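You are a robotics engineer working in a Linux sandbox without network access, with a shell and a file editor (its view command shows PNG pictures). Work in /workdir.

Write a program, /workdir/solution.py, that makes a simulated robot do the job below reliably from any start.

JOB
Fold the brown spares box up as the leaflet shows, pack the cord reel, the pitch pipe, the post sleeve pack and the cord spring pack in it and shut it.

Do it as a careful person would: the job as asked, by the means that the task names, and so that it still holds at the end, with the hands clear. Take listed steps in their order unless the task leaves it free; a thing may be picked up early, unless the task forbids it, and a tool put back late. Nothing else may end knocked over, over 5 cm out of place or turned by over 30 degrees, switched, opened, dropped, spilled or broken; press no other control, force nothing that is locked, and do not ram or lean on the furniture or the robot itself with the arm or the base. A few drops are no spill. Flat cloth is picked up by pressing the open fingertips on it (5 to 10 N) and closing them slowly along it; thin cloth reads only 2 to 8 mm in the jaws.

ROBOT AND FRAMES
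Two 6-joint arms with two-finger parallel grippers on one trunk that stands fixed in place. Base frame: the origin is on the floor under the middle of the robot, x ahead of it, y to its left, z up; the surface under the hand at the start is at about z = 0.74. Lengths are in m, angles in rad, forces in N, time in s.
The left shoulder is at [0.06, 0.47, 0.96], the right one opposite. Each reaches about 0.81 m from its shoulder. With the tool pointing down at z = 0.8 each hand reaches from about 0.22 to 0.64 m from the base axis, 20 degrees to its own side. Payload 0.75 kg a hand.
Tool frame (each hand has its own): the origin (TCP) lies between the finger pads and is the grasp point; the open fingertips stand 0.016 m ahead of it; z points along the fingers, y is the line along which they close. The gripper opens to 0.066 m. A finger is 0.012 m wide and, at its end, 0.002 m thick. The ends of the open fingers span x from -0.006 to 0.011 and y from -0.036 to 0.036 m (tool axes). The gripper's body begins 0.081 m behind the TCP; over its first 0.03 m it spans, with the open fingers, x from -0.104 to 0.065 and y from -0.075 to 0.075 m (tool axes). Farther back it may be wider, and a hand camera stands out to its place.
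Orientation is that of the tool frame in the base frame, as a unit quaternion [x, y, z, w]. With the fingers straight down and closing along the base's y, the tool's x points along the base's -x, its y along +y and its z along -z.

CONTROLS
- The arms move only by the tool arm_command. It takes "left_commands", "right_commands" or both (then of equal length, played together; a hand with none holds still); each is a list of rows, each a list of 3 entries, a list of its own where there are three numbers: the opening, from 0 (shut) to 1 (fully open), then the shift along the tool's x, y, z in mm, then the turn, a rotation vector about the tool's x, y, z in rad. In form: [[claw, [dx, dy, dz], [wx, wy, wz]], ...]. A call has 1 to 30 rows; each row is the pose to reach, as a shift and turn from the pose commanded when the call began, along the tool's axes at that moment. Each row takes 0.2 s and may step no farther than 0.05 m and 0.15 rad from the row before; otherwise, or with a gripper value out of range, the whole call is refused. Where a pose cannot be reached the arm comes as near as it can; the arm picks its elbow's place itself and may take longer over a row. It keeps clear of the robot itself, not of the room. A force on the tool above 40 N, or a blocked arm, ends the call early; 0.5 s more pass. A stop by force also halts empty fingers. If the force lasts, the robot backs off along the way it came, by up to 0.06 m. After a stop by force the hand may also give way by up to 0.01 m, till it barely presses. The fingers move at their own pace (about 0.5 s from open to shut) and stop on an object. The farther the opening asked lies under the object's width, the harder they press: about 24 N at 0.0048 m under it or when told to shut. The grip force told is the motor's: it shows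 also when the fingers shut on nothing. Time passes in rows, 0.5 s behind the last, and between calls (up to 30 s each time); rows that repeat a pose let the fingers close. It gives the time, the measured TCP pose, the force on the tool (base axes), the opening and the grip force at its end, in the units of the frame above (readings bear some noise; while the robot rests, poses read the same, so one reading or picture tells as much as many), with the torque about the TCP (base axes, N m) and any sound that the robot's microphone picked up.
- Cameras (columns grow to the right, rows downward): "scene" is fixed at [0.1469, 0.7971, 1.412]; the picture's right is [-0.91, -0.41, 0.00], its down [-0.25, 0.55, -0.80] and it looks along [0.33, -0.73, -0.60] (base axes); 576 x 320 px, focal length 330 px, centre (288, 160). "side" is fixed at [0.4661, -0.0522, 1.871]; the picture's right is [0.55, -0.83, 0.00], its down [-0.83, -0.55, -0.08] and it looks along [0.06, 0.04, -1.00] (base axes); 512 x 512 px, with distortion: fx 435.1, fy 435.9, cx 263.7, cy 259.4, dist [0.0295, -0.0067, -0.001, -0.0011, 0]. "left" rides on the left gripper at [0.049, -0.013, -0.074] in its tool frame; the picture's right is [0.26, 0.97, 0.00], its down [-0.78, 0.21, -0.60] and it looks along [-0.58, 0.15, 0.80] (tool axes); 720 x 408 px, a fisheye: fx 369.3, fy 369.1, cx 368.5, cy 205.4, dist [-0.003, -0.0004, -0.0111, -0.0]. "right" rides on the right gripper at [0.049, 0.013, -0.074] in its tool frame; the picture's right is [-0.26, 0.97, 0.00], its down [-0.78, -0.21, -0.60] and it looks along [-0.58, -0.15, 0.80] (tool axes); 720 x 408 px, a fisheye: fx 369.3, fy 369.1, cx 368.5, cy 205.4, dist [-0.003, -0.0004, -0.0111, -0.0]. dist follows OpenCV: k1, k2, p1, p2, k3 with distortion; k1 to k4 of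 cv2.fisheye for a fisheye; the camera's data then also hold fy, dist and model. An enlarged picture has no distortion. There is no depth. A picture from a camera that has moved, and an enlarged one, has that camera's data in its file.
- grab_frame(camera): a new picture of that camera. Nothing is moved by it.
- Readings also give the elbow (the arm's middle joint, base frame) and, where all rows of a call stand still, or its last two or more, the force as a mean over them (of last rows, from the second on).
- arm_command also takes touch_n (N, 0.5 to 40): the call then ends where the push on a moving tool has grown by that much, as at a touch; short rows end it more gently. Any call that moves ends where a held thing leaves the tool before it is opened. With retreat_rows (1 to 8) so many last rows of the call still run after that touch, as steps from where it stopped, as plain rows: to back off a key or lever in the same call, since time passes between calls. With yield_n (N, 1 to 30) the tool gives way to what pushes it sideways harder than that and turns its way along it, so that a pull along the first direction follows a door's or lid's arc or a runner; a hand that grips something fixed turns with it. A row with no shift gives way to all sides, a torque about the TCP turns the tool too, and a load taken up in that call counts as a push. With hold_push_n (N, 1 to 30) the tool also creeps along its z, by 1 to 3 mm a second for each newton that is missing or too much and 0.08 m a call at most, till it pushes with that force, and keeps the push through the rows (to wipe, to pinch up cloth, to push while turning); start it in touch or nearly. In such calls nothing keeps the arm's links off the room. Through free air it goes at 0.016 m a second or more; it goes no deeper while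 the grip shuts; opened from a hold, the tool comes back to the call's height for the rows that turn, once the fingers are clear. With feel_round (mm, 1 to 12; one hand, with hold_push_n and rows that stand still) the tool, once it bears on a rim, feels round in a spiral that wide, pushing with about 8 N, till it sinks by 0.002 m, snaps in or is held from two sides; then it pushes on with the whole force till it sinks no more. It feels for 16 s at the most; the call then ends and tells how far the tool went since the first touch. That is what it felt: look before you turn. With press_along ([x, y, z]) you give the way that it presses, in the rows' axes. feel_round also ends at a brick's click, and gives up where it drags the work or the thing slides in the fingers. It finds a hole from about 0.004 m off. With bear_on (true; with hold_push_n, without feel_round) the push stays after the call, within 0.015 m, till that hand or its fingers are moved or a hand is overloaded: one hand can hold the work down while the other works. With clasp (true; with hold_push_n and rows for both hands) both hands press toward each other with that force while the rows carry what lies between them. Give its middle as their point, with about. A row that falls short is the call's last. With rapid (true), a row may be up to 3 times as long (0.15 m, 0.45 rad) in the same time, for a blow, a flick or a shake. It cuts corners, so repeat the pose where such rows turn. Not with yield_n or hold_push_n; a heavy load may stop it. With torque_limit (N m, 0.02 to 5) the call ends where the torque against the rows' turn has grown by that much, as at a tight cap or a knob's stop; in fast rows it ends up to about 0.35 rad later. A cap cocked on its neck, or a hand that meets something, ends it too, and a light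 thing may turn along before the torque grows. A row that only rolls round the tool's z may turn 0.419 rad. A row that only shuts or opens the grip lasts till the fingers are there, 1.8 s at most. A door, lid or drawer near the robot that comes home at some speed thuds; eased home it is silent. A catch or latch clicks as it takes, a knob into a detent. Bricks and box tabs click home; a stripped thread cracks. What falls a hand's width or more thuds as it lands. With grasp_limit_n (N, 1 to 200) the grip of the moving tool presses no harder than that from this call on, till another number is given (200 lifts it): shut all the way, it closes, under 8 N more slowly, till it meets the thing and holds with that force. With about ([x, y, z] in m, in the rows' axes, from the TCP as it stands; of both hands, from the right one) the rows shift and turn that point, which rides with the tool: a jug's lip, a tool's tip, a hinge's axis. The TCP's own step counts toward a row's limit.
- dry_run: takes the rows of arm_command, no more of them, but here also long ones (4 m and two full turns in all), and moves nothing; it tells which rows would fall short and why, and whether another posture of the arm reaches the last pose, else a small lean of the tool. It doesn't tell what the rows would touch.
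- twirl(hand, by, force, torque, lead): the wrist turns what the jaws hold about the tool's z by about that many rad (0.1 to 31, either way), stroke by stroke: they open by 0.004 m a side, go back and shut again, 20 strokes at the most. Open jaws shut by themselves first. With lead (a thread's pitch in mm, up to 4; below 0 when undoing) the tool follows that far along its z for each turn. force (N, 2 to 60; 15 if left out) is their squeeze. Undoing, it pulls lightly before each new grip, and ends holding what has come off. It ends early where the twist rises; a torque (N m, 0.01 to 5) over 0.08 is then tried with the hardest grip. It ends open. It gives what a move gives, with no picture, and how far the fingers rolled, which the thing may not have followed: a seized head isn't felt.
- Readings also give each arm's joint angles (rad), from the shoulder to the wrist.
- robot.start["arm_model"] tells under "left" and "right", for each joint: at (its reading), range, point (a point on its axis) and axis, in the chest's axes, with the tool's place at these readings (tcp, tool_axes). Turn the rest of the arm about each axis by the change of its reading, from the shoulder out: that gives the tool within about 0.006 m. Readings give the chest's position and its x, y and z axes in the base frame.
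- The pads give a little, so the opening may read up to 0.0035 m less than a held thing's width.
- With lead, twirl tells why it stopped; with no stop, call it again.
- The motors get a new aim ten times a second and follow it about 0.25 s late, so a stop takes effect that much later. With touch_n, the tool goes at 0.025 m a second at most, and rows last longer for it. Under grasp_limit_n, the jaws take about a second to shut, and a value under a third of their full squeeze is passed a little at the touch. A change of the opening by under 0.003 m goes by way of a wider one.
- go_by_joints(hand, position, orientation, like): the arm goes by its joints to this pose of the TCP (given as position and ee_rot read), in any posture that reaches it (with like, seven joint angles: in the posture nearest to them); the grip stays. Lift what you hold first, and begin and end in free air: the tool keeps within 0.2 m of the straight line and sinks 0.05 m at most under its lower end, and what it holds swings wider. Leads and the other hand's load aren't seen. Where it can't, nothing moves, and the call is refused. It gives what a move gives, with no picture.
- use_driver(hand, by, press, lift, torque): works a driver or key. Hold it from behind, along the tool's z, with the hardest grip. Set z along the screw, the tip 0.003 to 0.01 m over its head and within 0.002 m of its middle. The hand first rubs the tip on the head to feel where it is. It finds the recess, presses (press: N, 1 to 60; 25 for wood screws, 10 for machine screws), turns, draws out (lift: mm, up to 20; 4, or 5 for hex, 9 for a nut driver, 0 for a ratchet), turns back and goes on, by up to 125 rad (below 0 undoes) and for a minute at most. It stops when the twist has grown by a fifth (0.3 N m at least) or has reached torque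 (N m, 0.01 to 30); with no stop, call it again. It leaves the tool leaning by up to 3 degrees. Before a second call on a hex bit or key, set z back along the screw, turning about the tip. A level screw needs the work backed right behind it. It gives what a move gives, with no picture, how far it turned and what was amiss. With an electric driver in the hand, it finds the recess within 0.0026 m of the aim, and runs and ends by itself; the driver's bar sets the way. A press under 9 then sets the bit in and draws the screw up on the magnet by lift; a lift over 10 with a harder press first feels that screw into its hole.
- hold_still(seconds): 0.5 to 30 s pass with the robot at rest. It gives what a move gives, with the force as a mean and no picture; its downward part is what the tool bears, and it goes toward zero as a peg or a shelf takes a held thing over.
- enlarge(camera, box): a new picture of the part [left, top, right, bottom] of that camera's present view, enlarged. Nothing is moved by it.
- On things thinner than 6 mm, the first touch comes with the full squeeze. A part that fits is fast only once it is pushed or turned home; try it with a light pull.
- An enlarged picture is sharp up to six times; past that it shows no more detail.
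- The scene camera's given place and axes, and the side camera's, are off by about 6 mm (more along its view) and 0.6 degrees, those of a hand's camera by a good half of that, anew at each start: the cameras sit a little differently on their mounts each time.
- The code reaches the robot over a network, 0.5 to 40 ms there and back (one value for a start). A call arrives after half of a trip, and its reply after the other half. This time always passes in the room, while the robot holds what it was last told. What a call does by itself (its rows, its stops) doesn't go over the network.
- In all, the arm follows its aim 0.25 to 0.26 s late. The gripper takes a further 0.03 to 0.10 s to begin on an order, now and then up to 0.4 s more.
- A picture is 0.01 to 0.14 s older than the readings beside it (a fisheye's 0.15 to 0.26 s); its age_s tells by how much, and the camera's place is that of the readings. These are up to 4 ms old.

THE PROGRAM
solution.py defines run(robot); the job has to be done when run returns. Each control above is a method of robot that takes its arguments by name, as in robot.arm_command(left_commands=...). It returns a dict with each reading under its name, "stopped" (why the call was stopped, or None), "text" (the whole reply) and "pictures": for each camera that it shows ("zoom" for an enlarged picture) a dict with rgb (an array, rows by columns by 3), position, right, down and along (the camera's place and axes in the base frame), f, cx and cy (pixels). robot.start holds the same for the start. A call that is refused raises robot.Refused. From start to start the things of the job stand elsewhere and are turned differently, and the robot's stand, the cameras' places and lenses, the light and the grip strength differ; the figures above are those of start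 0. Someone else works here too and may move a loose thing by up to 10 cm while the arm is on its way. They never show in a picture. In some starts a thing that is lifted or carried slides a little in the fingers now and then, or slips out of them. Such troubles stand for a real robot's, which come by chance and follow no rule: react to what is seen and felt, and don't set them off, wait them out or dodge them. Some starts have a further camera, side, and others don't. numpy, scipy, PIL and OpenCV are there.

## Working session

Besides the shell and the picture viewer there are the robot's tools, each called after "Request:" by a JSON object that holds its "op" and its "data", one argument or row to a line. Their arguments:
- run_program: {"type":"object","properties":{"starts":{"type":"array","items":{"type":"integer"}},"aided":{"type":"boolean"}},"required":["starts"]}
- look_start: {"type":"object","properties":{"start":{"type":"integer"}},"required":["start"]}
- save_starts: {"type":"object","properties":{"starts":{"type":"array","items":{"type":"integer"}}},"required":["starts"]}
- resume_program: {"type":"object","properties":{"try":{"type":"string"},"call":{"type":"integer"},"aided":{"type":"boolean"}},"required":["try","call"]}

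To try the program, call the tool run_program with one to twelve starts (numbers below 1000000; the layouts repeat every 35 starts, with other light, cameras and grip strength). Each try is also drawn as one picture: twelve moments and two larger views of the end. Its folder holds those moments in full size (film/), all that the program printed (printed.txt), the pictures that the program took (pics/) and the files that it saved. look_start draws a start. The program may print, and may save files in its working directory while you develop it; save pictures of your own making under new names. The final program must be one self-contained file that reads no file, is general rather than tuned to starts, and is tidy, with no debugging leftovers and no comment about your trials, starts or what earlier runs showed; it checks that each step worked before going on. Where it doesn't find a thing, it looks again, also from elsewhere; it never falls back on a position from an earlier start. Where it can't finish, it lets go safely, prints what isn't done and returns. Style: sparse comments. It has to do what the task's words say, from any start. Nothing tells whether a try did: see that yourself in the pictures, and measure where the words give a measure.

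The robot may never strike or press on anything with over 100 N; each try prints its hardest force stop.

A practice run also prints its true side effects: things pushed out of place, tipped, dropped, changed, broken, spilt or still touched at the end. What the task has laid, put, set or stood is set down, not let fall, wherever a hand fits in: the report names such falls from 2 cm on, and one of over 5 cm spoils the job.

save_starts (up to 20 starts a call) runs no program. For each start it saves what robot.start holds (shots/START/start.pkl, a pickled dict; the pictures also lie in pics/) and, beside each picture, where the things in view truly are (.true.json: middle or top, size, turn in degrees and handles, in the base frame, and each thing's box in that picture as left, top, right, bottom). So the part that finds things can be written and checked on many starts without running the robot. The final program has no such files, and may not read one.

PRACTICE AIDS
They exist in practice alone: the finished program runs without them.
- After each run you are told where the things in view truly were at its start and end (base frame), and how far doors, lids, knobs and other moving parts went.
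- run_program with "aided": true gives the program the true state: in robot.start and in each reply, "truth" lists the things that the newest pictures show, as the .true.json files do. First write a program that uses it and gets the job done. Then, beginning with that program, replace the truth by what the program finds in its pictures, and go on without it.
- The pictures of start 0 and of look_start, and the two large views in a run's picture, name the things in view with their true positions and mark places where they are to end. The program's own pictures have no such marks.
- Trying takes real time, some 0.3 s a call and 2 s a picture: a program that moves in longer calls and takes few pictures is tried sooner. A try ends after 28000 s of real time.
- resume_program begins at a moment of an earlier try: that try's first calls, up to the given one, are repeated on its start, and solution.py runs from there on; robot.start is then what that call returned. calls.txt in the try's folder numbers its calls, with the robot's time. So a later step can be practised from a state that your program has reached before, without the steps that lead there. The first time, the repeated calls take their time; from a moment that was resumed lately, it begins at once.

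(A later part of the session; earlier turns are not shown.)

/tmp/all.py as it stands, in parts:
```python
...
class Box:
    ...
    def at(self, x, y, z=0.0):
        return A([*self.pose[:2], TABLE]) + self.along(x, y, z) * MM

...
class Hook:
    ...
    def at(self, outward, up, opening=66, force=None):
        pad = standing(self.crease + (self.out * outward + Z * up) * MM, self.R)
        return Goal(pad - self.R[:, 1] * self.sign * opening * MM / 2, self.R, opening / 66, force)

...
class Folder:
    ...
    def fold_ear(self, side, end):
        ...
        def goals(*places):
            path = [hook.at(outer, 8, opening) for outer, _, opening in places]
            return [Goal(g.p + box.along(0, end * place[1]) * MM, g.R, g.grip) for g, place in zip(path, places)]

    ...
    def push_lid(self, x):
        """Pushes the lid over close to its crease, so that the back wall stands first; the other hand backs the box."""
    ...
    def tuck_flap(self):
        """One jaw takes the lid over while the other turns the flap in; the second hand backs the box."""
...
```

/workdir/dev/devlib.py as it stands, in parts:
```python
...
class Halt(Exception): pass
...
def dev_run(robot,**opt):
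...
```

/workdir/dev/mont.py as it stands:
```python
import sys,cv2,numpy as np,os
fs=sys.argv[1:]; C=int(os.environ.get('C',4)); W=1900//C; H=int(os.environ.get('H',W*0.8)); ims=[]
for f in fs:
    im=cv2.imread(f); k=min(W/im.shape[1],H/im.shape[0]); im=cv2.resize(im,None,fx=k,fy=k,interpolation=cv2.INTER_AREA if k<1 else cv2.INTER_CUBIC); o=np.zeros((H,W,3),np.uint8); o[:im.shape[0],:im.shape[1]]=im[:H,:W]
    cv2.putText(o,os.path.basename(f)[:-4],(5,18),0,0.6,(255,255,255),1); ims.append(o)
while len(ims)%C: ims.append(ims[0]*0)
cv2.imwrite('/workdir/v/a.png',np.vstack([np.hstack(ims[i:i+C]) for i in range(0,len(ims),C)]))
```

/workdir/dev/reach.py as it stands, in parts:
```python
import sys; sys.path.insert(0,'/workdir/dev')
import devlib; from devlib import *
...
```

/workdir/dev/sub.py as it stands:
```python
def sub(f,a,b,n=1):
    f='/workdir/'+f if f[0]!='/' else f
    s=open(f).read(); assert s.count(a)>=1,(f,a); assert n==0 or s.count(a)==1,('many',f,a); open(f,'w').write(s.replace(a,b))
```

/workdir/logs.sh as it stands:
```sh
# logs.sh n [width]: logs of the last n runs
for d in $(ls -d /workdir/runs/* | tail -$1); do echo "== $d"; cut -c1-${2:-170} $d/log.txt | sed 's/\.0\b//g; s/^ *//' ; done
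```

View /workdir/v/a.png

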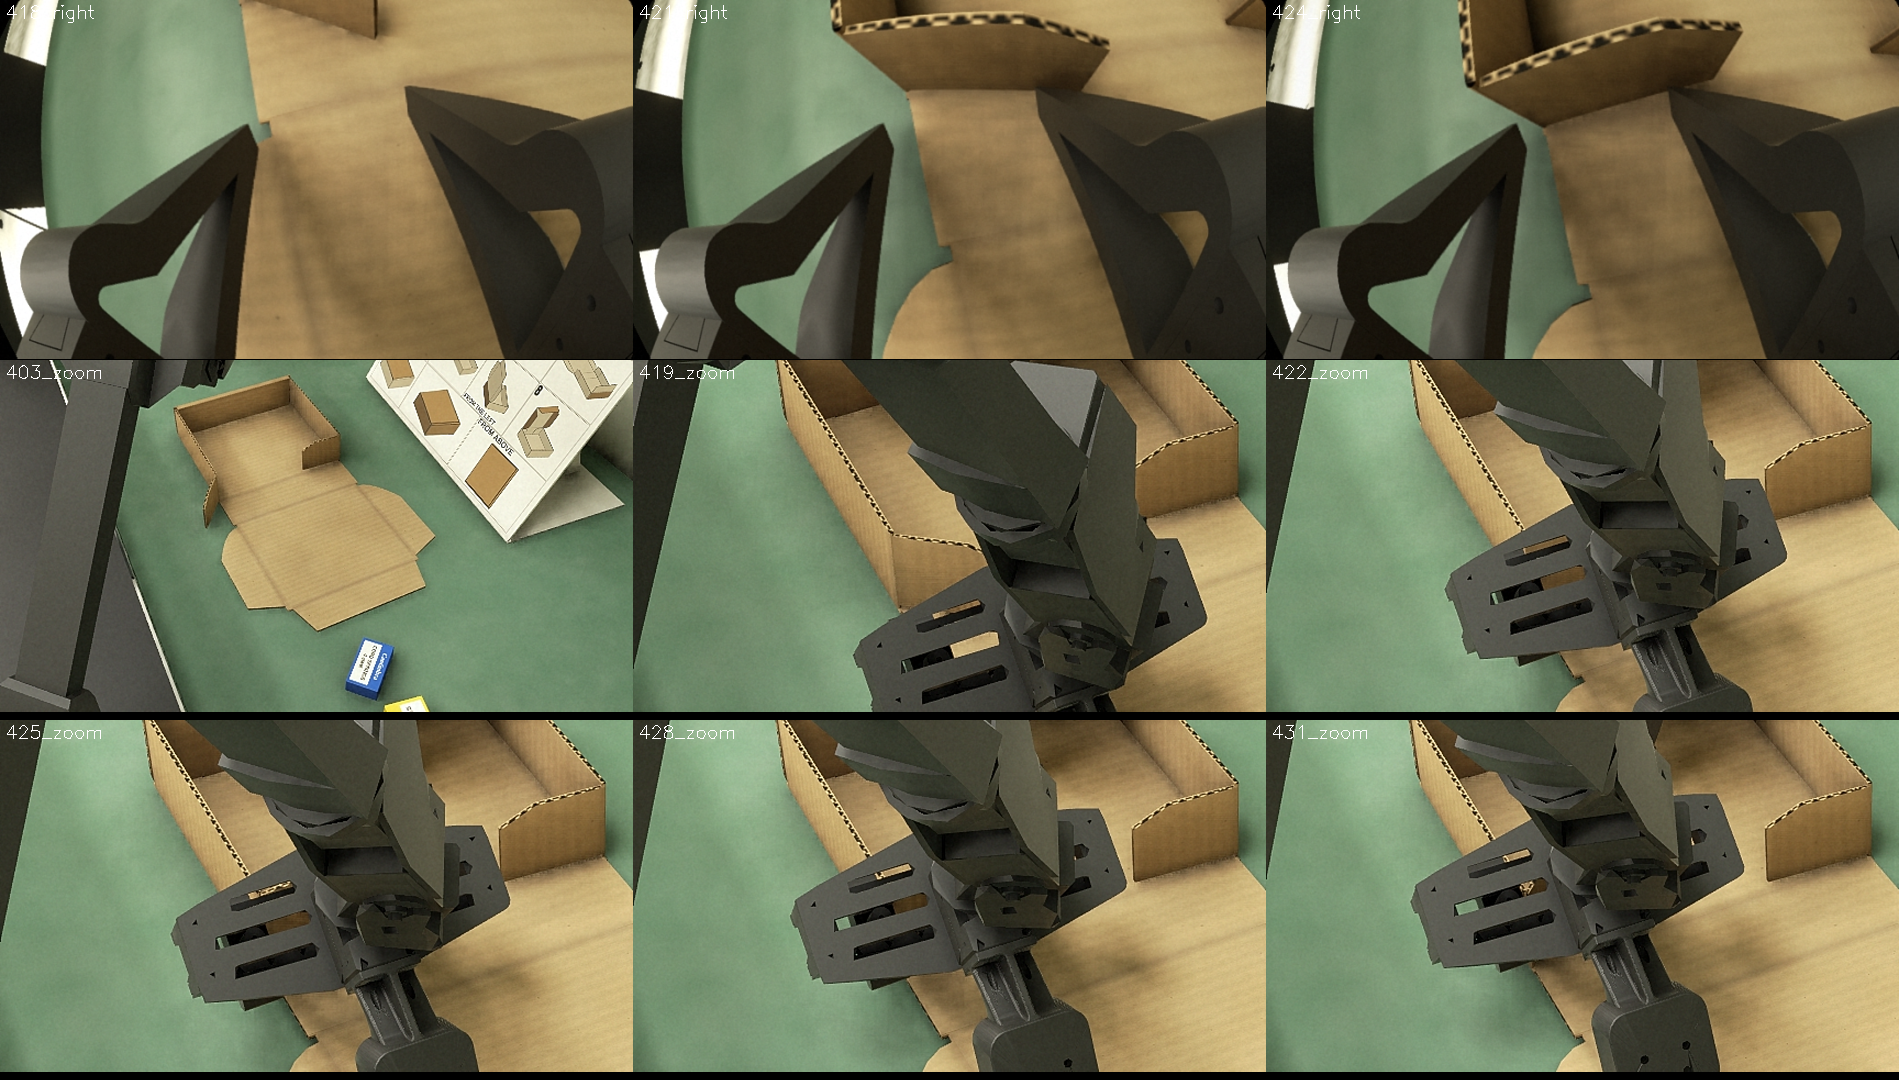

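```bash
cd /workdir; python3 - <<'EOF'
import sys; sys.path.insert(0,'/workdir/dev')
from sub import sub
sub('src/e_fold.py',"path = [hook.at(outer, 8, opening) for outer, _, opening in places]","path = [hook.at(outer, 10 if opening == 66 else 13, opening) for outer, _, opening in places]")
EOF
cat > solution.py <<'EOF'
import sys; sys.path.insert(0,'/workdir/dev')
from devlib import *
def first(job):
    job.push_lid(0); job.tuck_flap(); raise Halt()
def run(robot): dev_run(robot,trust=False,pics=True,notes=True,first=first)
EOF
cat src/*.py > /tmp/all.py
```

```text
(no output)
```

Request:
{"op": "resume_program", "data": {
  "try": "078_start2",
  "call": 641,
  "aided": true
}}

```text
start 2: the program ran to its end; ended at 1030 s after 58 calls; force stops 0; side effects: spares box lid is still touched; picture: runs/083_start2/film.png
truly, at the start (base frame, m): brown spares box middle [0.395, 0.125, 0.741], turned 154.0 degrees; cord reel middle [0.444, 0.397, 0.751], turned -47.0 degrees; brown spares box inside top [0.394, 0.123, 0.743], turned 154.0 degrees; pitch pipe middle [0.598, 0.412, 0.749], turned -116.0 degrees; post sleeve pack middle [0.476, -0.25, 0.75], turned -134.0 degrees; cord spring pack middle [0.608, -0.254, 0.749], turned -126.0 degrees; brown spares box inner wall middle [0.47, 0.277, 0.741], turned to -0.0 degrees (shut 90.0, open 0.0); brown spares box wall top middle [0.458, 0.251, 0.741], turned to -0.0 degrees (shut 90.0, open 0.0); brown spares box front wall middle [0.445, 0.225, 0.741], turned to -0.0 degrees (shut 90.0, open 0.0); brown spares box right front ear middle [0.335, 0.279, 0.741], turned to -0.0 degrees (shut 90.0, open 0.0); brown spares box lid middle [0.298, -0.072, 0.741], turned to -0.0 degrees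 (shut 90.0, open 0.0); brown spares box left lid wing middle [0.397, -0.124, 0.741], turned to 0.0 degrees (shut 90.0, open 0.0); brown spares box back wall middle [0.345, 0.024, 0.741], turned to -0.0 degrees (shut 90.0, open 0.0); brown spares box left back ear middle [0.455, -0.03, 0.741], turned to 0.0 degrees (shut 90.0, open 0.0); brown spares box lid flap middle [0.253, -0.164, 0.741], turned to 0.0 degrees (shut 90.0, open 0.0); brown spares box left front ear middle [0.554, 0.172, 0.741], turned to -0.0 degrees (shut 90.0, open 0.0)
truly, at the end (base frame, m): brown spares box middle [0.381, 0.02, 0.741], turned 170.0 degrees; cord reel middle [0.415, -0.019, 0.754], turned -162.0 degrees; brown spares box inside top [0.381, 0.018, 0.743], turned 170.0 degrees; pitch pipe middle [0.423, 0.041, 0.752], turned 124.0 degrees; post sleeve pack middle [0.332, 0.0, 0.753], turned 170.0 degrees; cord spring pack middle [0.343, 0.057, 0.752], turned 169.0 degrees; brown spares box lid middle [0.358, -0.118, 0.861], turned to 21.9 degrees (shut 90.0, open 0.0); brown spares box lid flap middle [0.357, -0.123, 0.952], turned to 66.5 degrees (shut 90.0, open 0.0); brown spares box left lid wing middle [0.451, -0.115, 0.869], turned to 90.1 degrees (shut 90.0, open 0.0); brown spares box right lid wing middle [0.267, -0.084, 0.869], turned to 82.4 degrees (shut 90.0, open 0.0); brown spares box wall top middle [0.395, 0.102, 0.793], turned to 88.2 degrees (shut 90.0, open 0.0); brown spares box back wall middle [0.364, -0.081, 0.762], turned to 52.5 degrees (shut 90.0, open 0.0); brown spares box inner wall middle [0.394, 0.098, 0.768], turned to 91.0 degrees (shut 90.0, open 0.0); brown spares box front wall middle [0.396, 0.105, 0.767], turned to 89.4 degrees (shut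 90.0, open 0.0); brown spares box left front ear middle [0.461, 0.091, 0.767], turned to 89.6 degrees (shut 90.0, open 0.0); brown spares box right front ear middle [0.329, 0.113, 0.767], turned to 89.6 degrees (shut 90.0, open 0.0)
truly, parts that move: brown spares box inner wall turns from 90 (shut) to 0 (open) degrees: -0 at the start, -0 to 110 on the way, 91 at the end; brown spares box wall top turns from 90 (shut) to 0 (open) degrees: -0 at the start, -0 to 98.2 on the way, 88.2 at the end; brown spares box front wall turns from 90 (shut) to 0 (open) degrees: -0 at the start, -0 to 90.5 on the way, 89.4 at the end; brown spares box right front ear turns from 90 (shut) to 0 (open) degrees: -0 at the start, -43.1 to 156.7 on the way, 89.6 at the end; brown spares box lid turns from 90 (shut) to 0 (open) degrees: -0 at the start, -0.2 to 43.1 on the way, 21.9 at the end; brown spares box left lid wing turns from 90 (shut) to 0 (open) degrees: 0 at the start, -0.4 to 151.9 on the way, 90.1 at the end; brown spares box back wall turns from 90 (shut) to 0 (open) degrees: -0 at the start, -0.4 to 91.3 on the way, 52.5 at the end; brown spares box left back ear turns from 90 (shut) to 0 (open) degrees: 0 at the start, -39.6 to 159.5 on the way, 93 at the end
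halted
```

```bash
cd /workdir; ./logs.sh 1 170; C=4 python3 dev/mont.py $(ls runs/083_start2/pics/*zoom.png | tail -8)
```

```text
== /workdir/runs/083_start2
resumed /workdir/runs/078_start2/state_0641.pkl
[651] near: misfit 0.003 shift [2.1 2 0.3] 23
[653] behind: p [-1 155 38] err [-1.1 4 -5.4] F [2 -1 -5] w 0 N 26 lid=19 BW=50 NW=83 d[6.7 0.4 -0.4]
[655] 52 32: p [1 122 59] err [1 0.3 0.2] F [-4 4 4] w 0 N 26 lid=21 BW=57 d[6.7 0.4 -0.4]
[657] 68 37: p [0 105 63] err [0 1.9 -2.6] F [-2 4 -1] w 0 N 26 lid=22 BW=70 d[6.7 0.4 -0.3]
[659] 85 41: p [-0 83 65] err [-0.5 0.3 -1.7] F [-4 7 4] w 0 N 26 lid=22 BW=89 d[6.7 0.4 -0.3]
[661] 90 45: p [-0 77 64] err [-0.2 2.6 -2.5] F [-3 10 6] w 0 N 26 lid=34 BW=91 d[6.7 0.4 -0.3]
[663] 90 54: p [1 74 62] err [1.2 6.5 -5.8] F [-5 16 7] w 0 N 26 lid=40 BW=91 FBE=98 NBE=98 d[8.7 2.4 -0.3]
[665] 90 62: p [5 68 63] err [5 11.2 -7] F [-6 23 9] w 0 N 26 lid=39 BW=91 FBE=111 NBE=112 d[12.7 6.4 -0.3]
[670] above: p [1 -47 146] err [1.1 -0.5 0.1] F [-2 -3 2] w 36.7 N 0 lid=17 flap=109 NW=82 d[10.7 24.4 0.1]
[672] caught: p [-2 -62 103] err [-1.8 1.9 -0.5] F [3 2 5] w 37 N 0 lid=27 BW=73 flap=100 NW=82 d[12.7 38.4 0.1]
[674] backed: p [-0 88 46] err [-0 1.4 -0.5] F [-4 4 5] w 0 N 26 lid=31 BW=70 flap=98 d[12.7 38.4 0.1]
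[676] 70 85: p [-1 -50 100] err [-1.3 6.1 3.2] F [-8 -8 3] w 37 N 0 lid=33 BW=66 flap=99 NW=82 d[12.7 38.4 0.1]
[678] 70 106: p [-2 -43 100] err [-1.6 7.7 4.7] F [-8 -8 2] w 37 N 0 lid=33 BW=64 flap=101 NW=82 d[12.7 38.4 0.1]
[680] 75 108: p [-3 -43 86] err [-3 10.5 2.6] F [9 8 1] w 37 N 0 lid=37 BW=63 flap=109 d[12.7 38.4 0.1]
[682] 80.5 104: p [-3 -48 73] err [-3.2 8.4 2.6] F [9 7 0] w 37 N 0 lid=43 BW=64 d[12.7 38.4 0.1]
[686] deep: p [-3 -50 71] err [-2.9 6.9 1.3] F [7 5 0] w 37 N 0 lid=43 BW=64 d[12.7 38.4 0.1]
[687] stop: p [1 83 48] err [0.5 -4.1 1.4] F [-2 3 3] w 0 N 26 lid=43 BW=64 d[12.7 38.4 0.1]
[689] eased: p [-3 -62 64] err [-3.3 -0.5 -6.6] F [4 5 -2] w 37 N 0 lid=23 BW=54 d[12.7 38.4 0.1]
[690] stop: p [2 84 48] err [2.1 -3 1.3] F [-0 0 2] w 0 N 26 lid=23 BW=54 d[12.7 38.4 0.1]
[692] turned: p [-2 -66 64] err [-2.3 -1.8 -6.4] F [-9 -9 0] w 37 N 0 lid=23 BW=54 d[12.7 38.4 0.1]
[696] pressed: p [-0 -61 54] err [-0.3 0.7 -0.8] F [-5 -5 1] w 37 N 0 lid=23 BW=54 d[12.7 38.4 0.1]
[698] free: p [-2 -61 74] err [-1.8 -1.9 -4.7] F [0 -0 -4] w 37 N 0 lid=23 BW=49 d[12.7 38.4 0.1]
halted t=1030 real=1559
```

View /workdir/v/a.png

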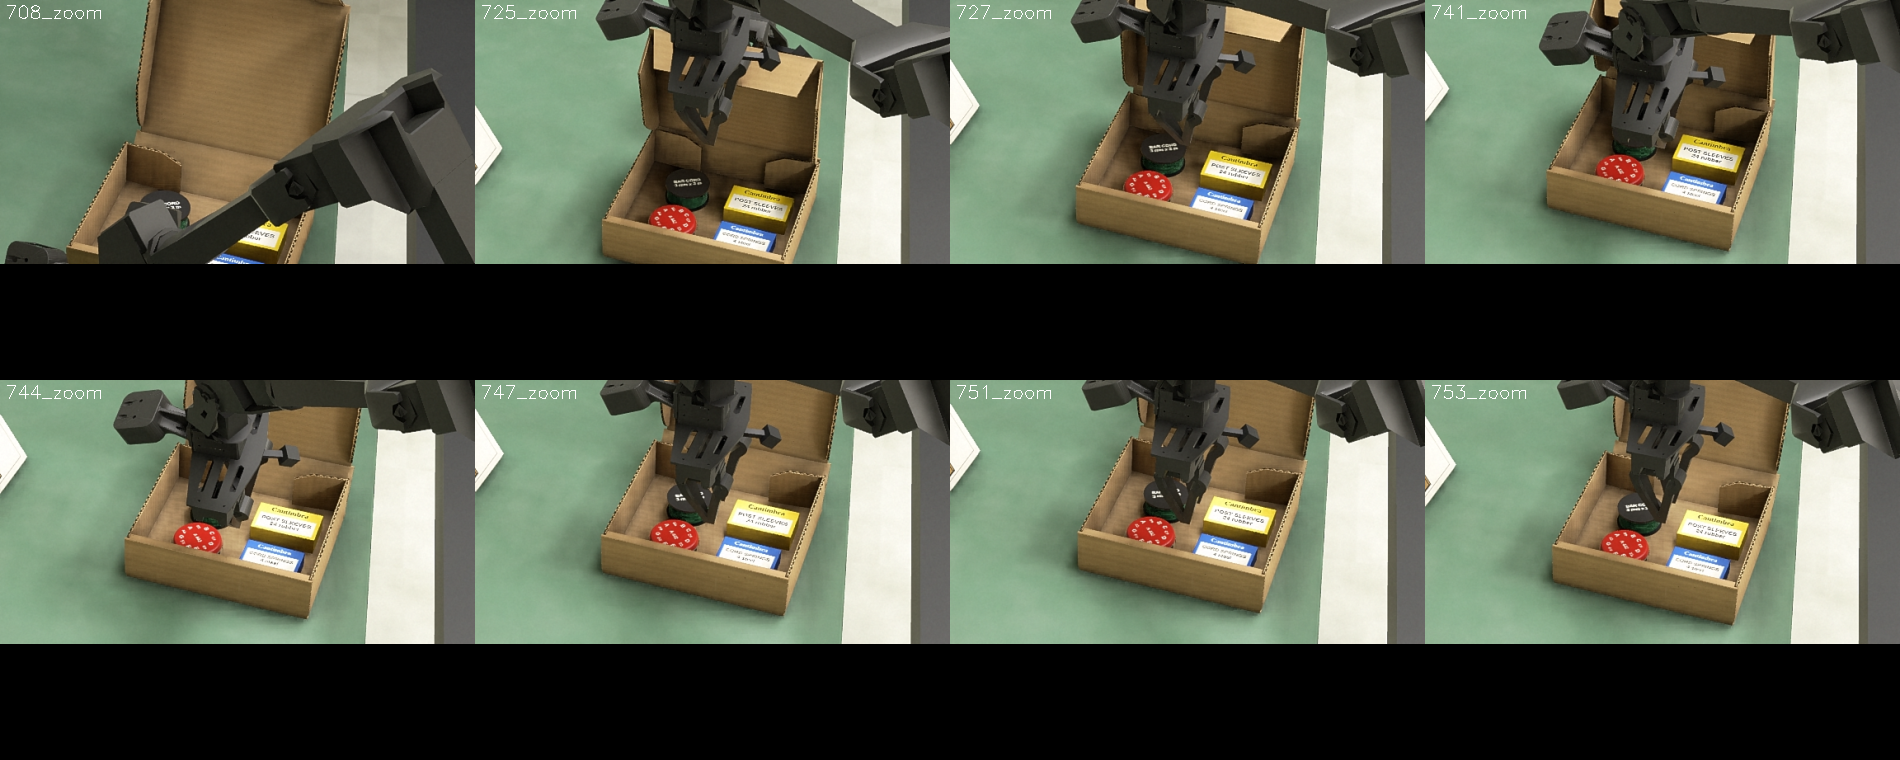

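```bash
cd /workdir && wc -l src/*.py && cat solution.py
```

```text
   73 src/a_base.py
  384 src/b_arm.py
  117 src/c_box.py
  318 src/d_view.py
  485 src/e_fold.py
  144 src/f_pack.py
  277 src/g_job.py
 1798 total
import sys; sys.path.insert(0,'/workdir/dev')
from devlib import *
def first(job):
    job.push_lid(0); job.tuck_flap(); raise Halt()
def run(robot): dev_run(robot,trust=False,pics=True,notes=True,first=first)
```

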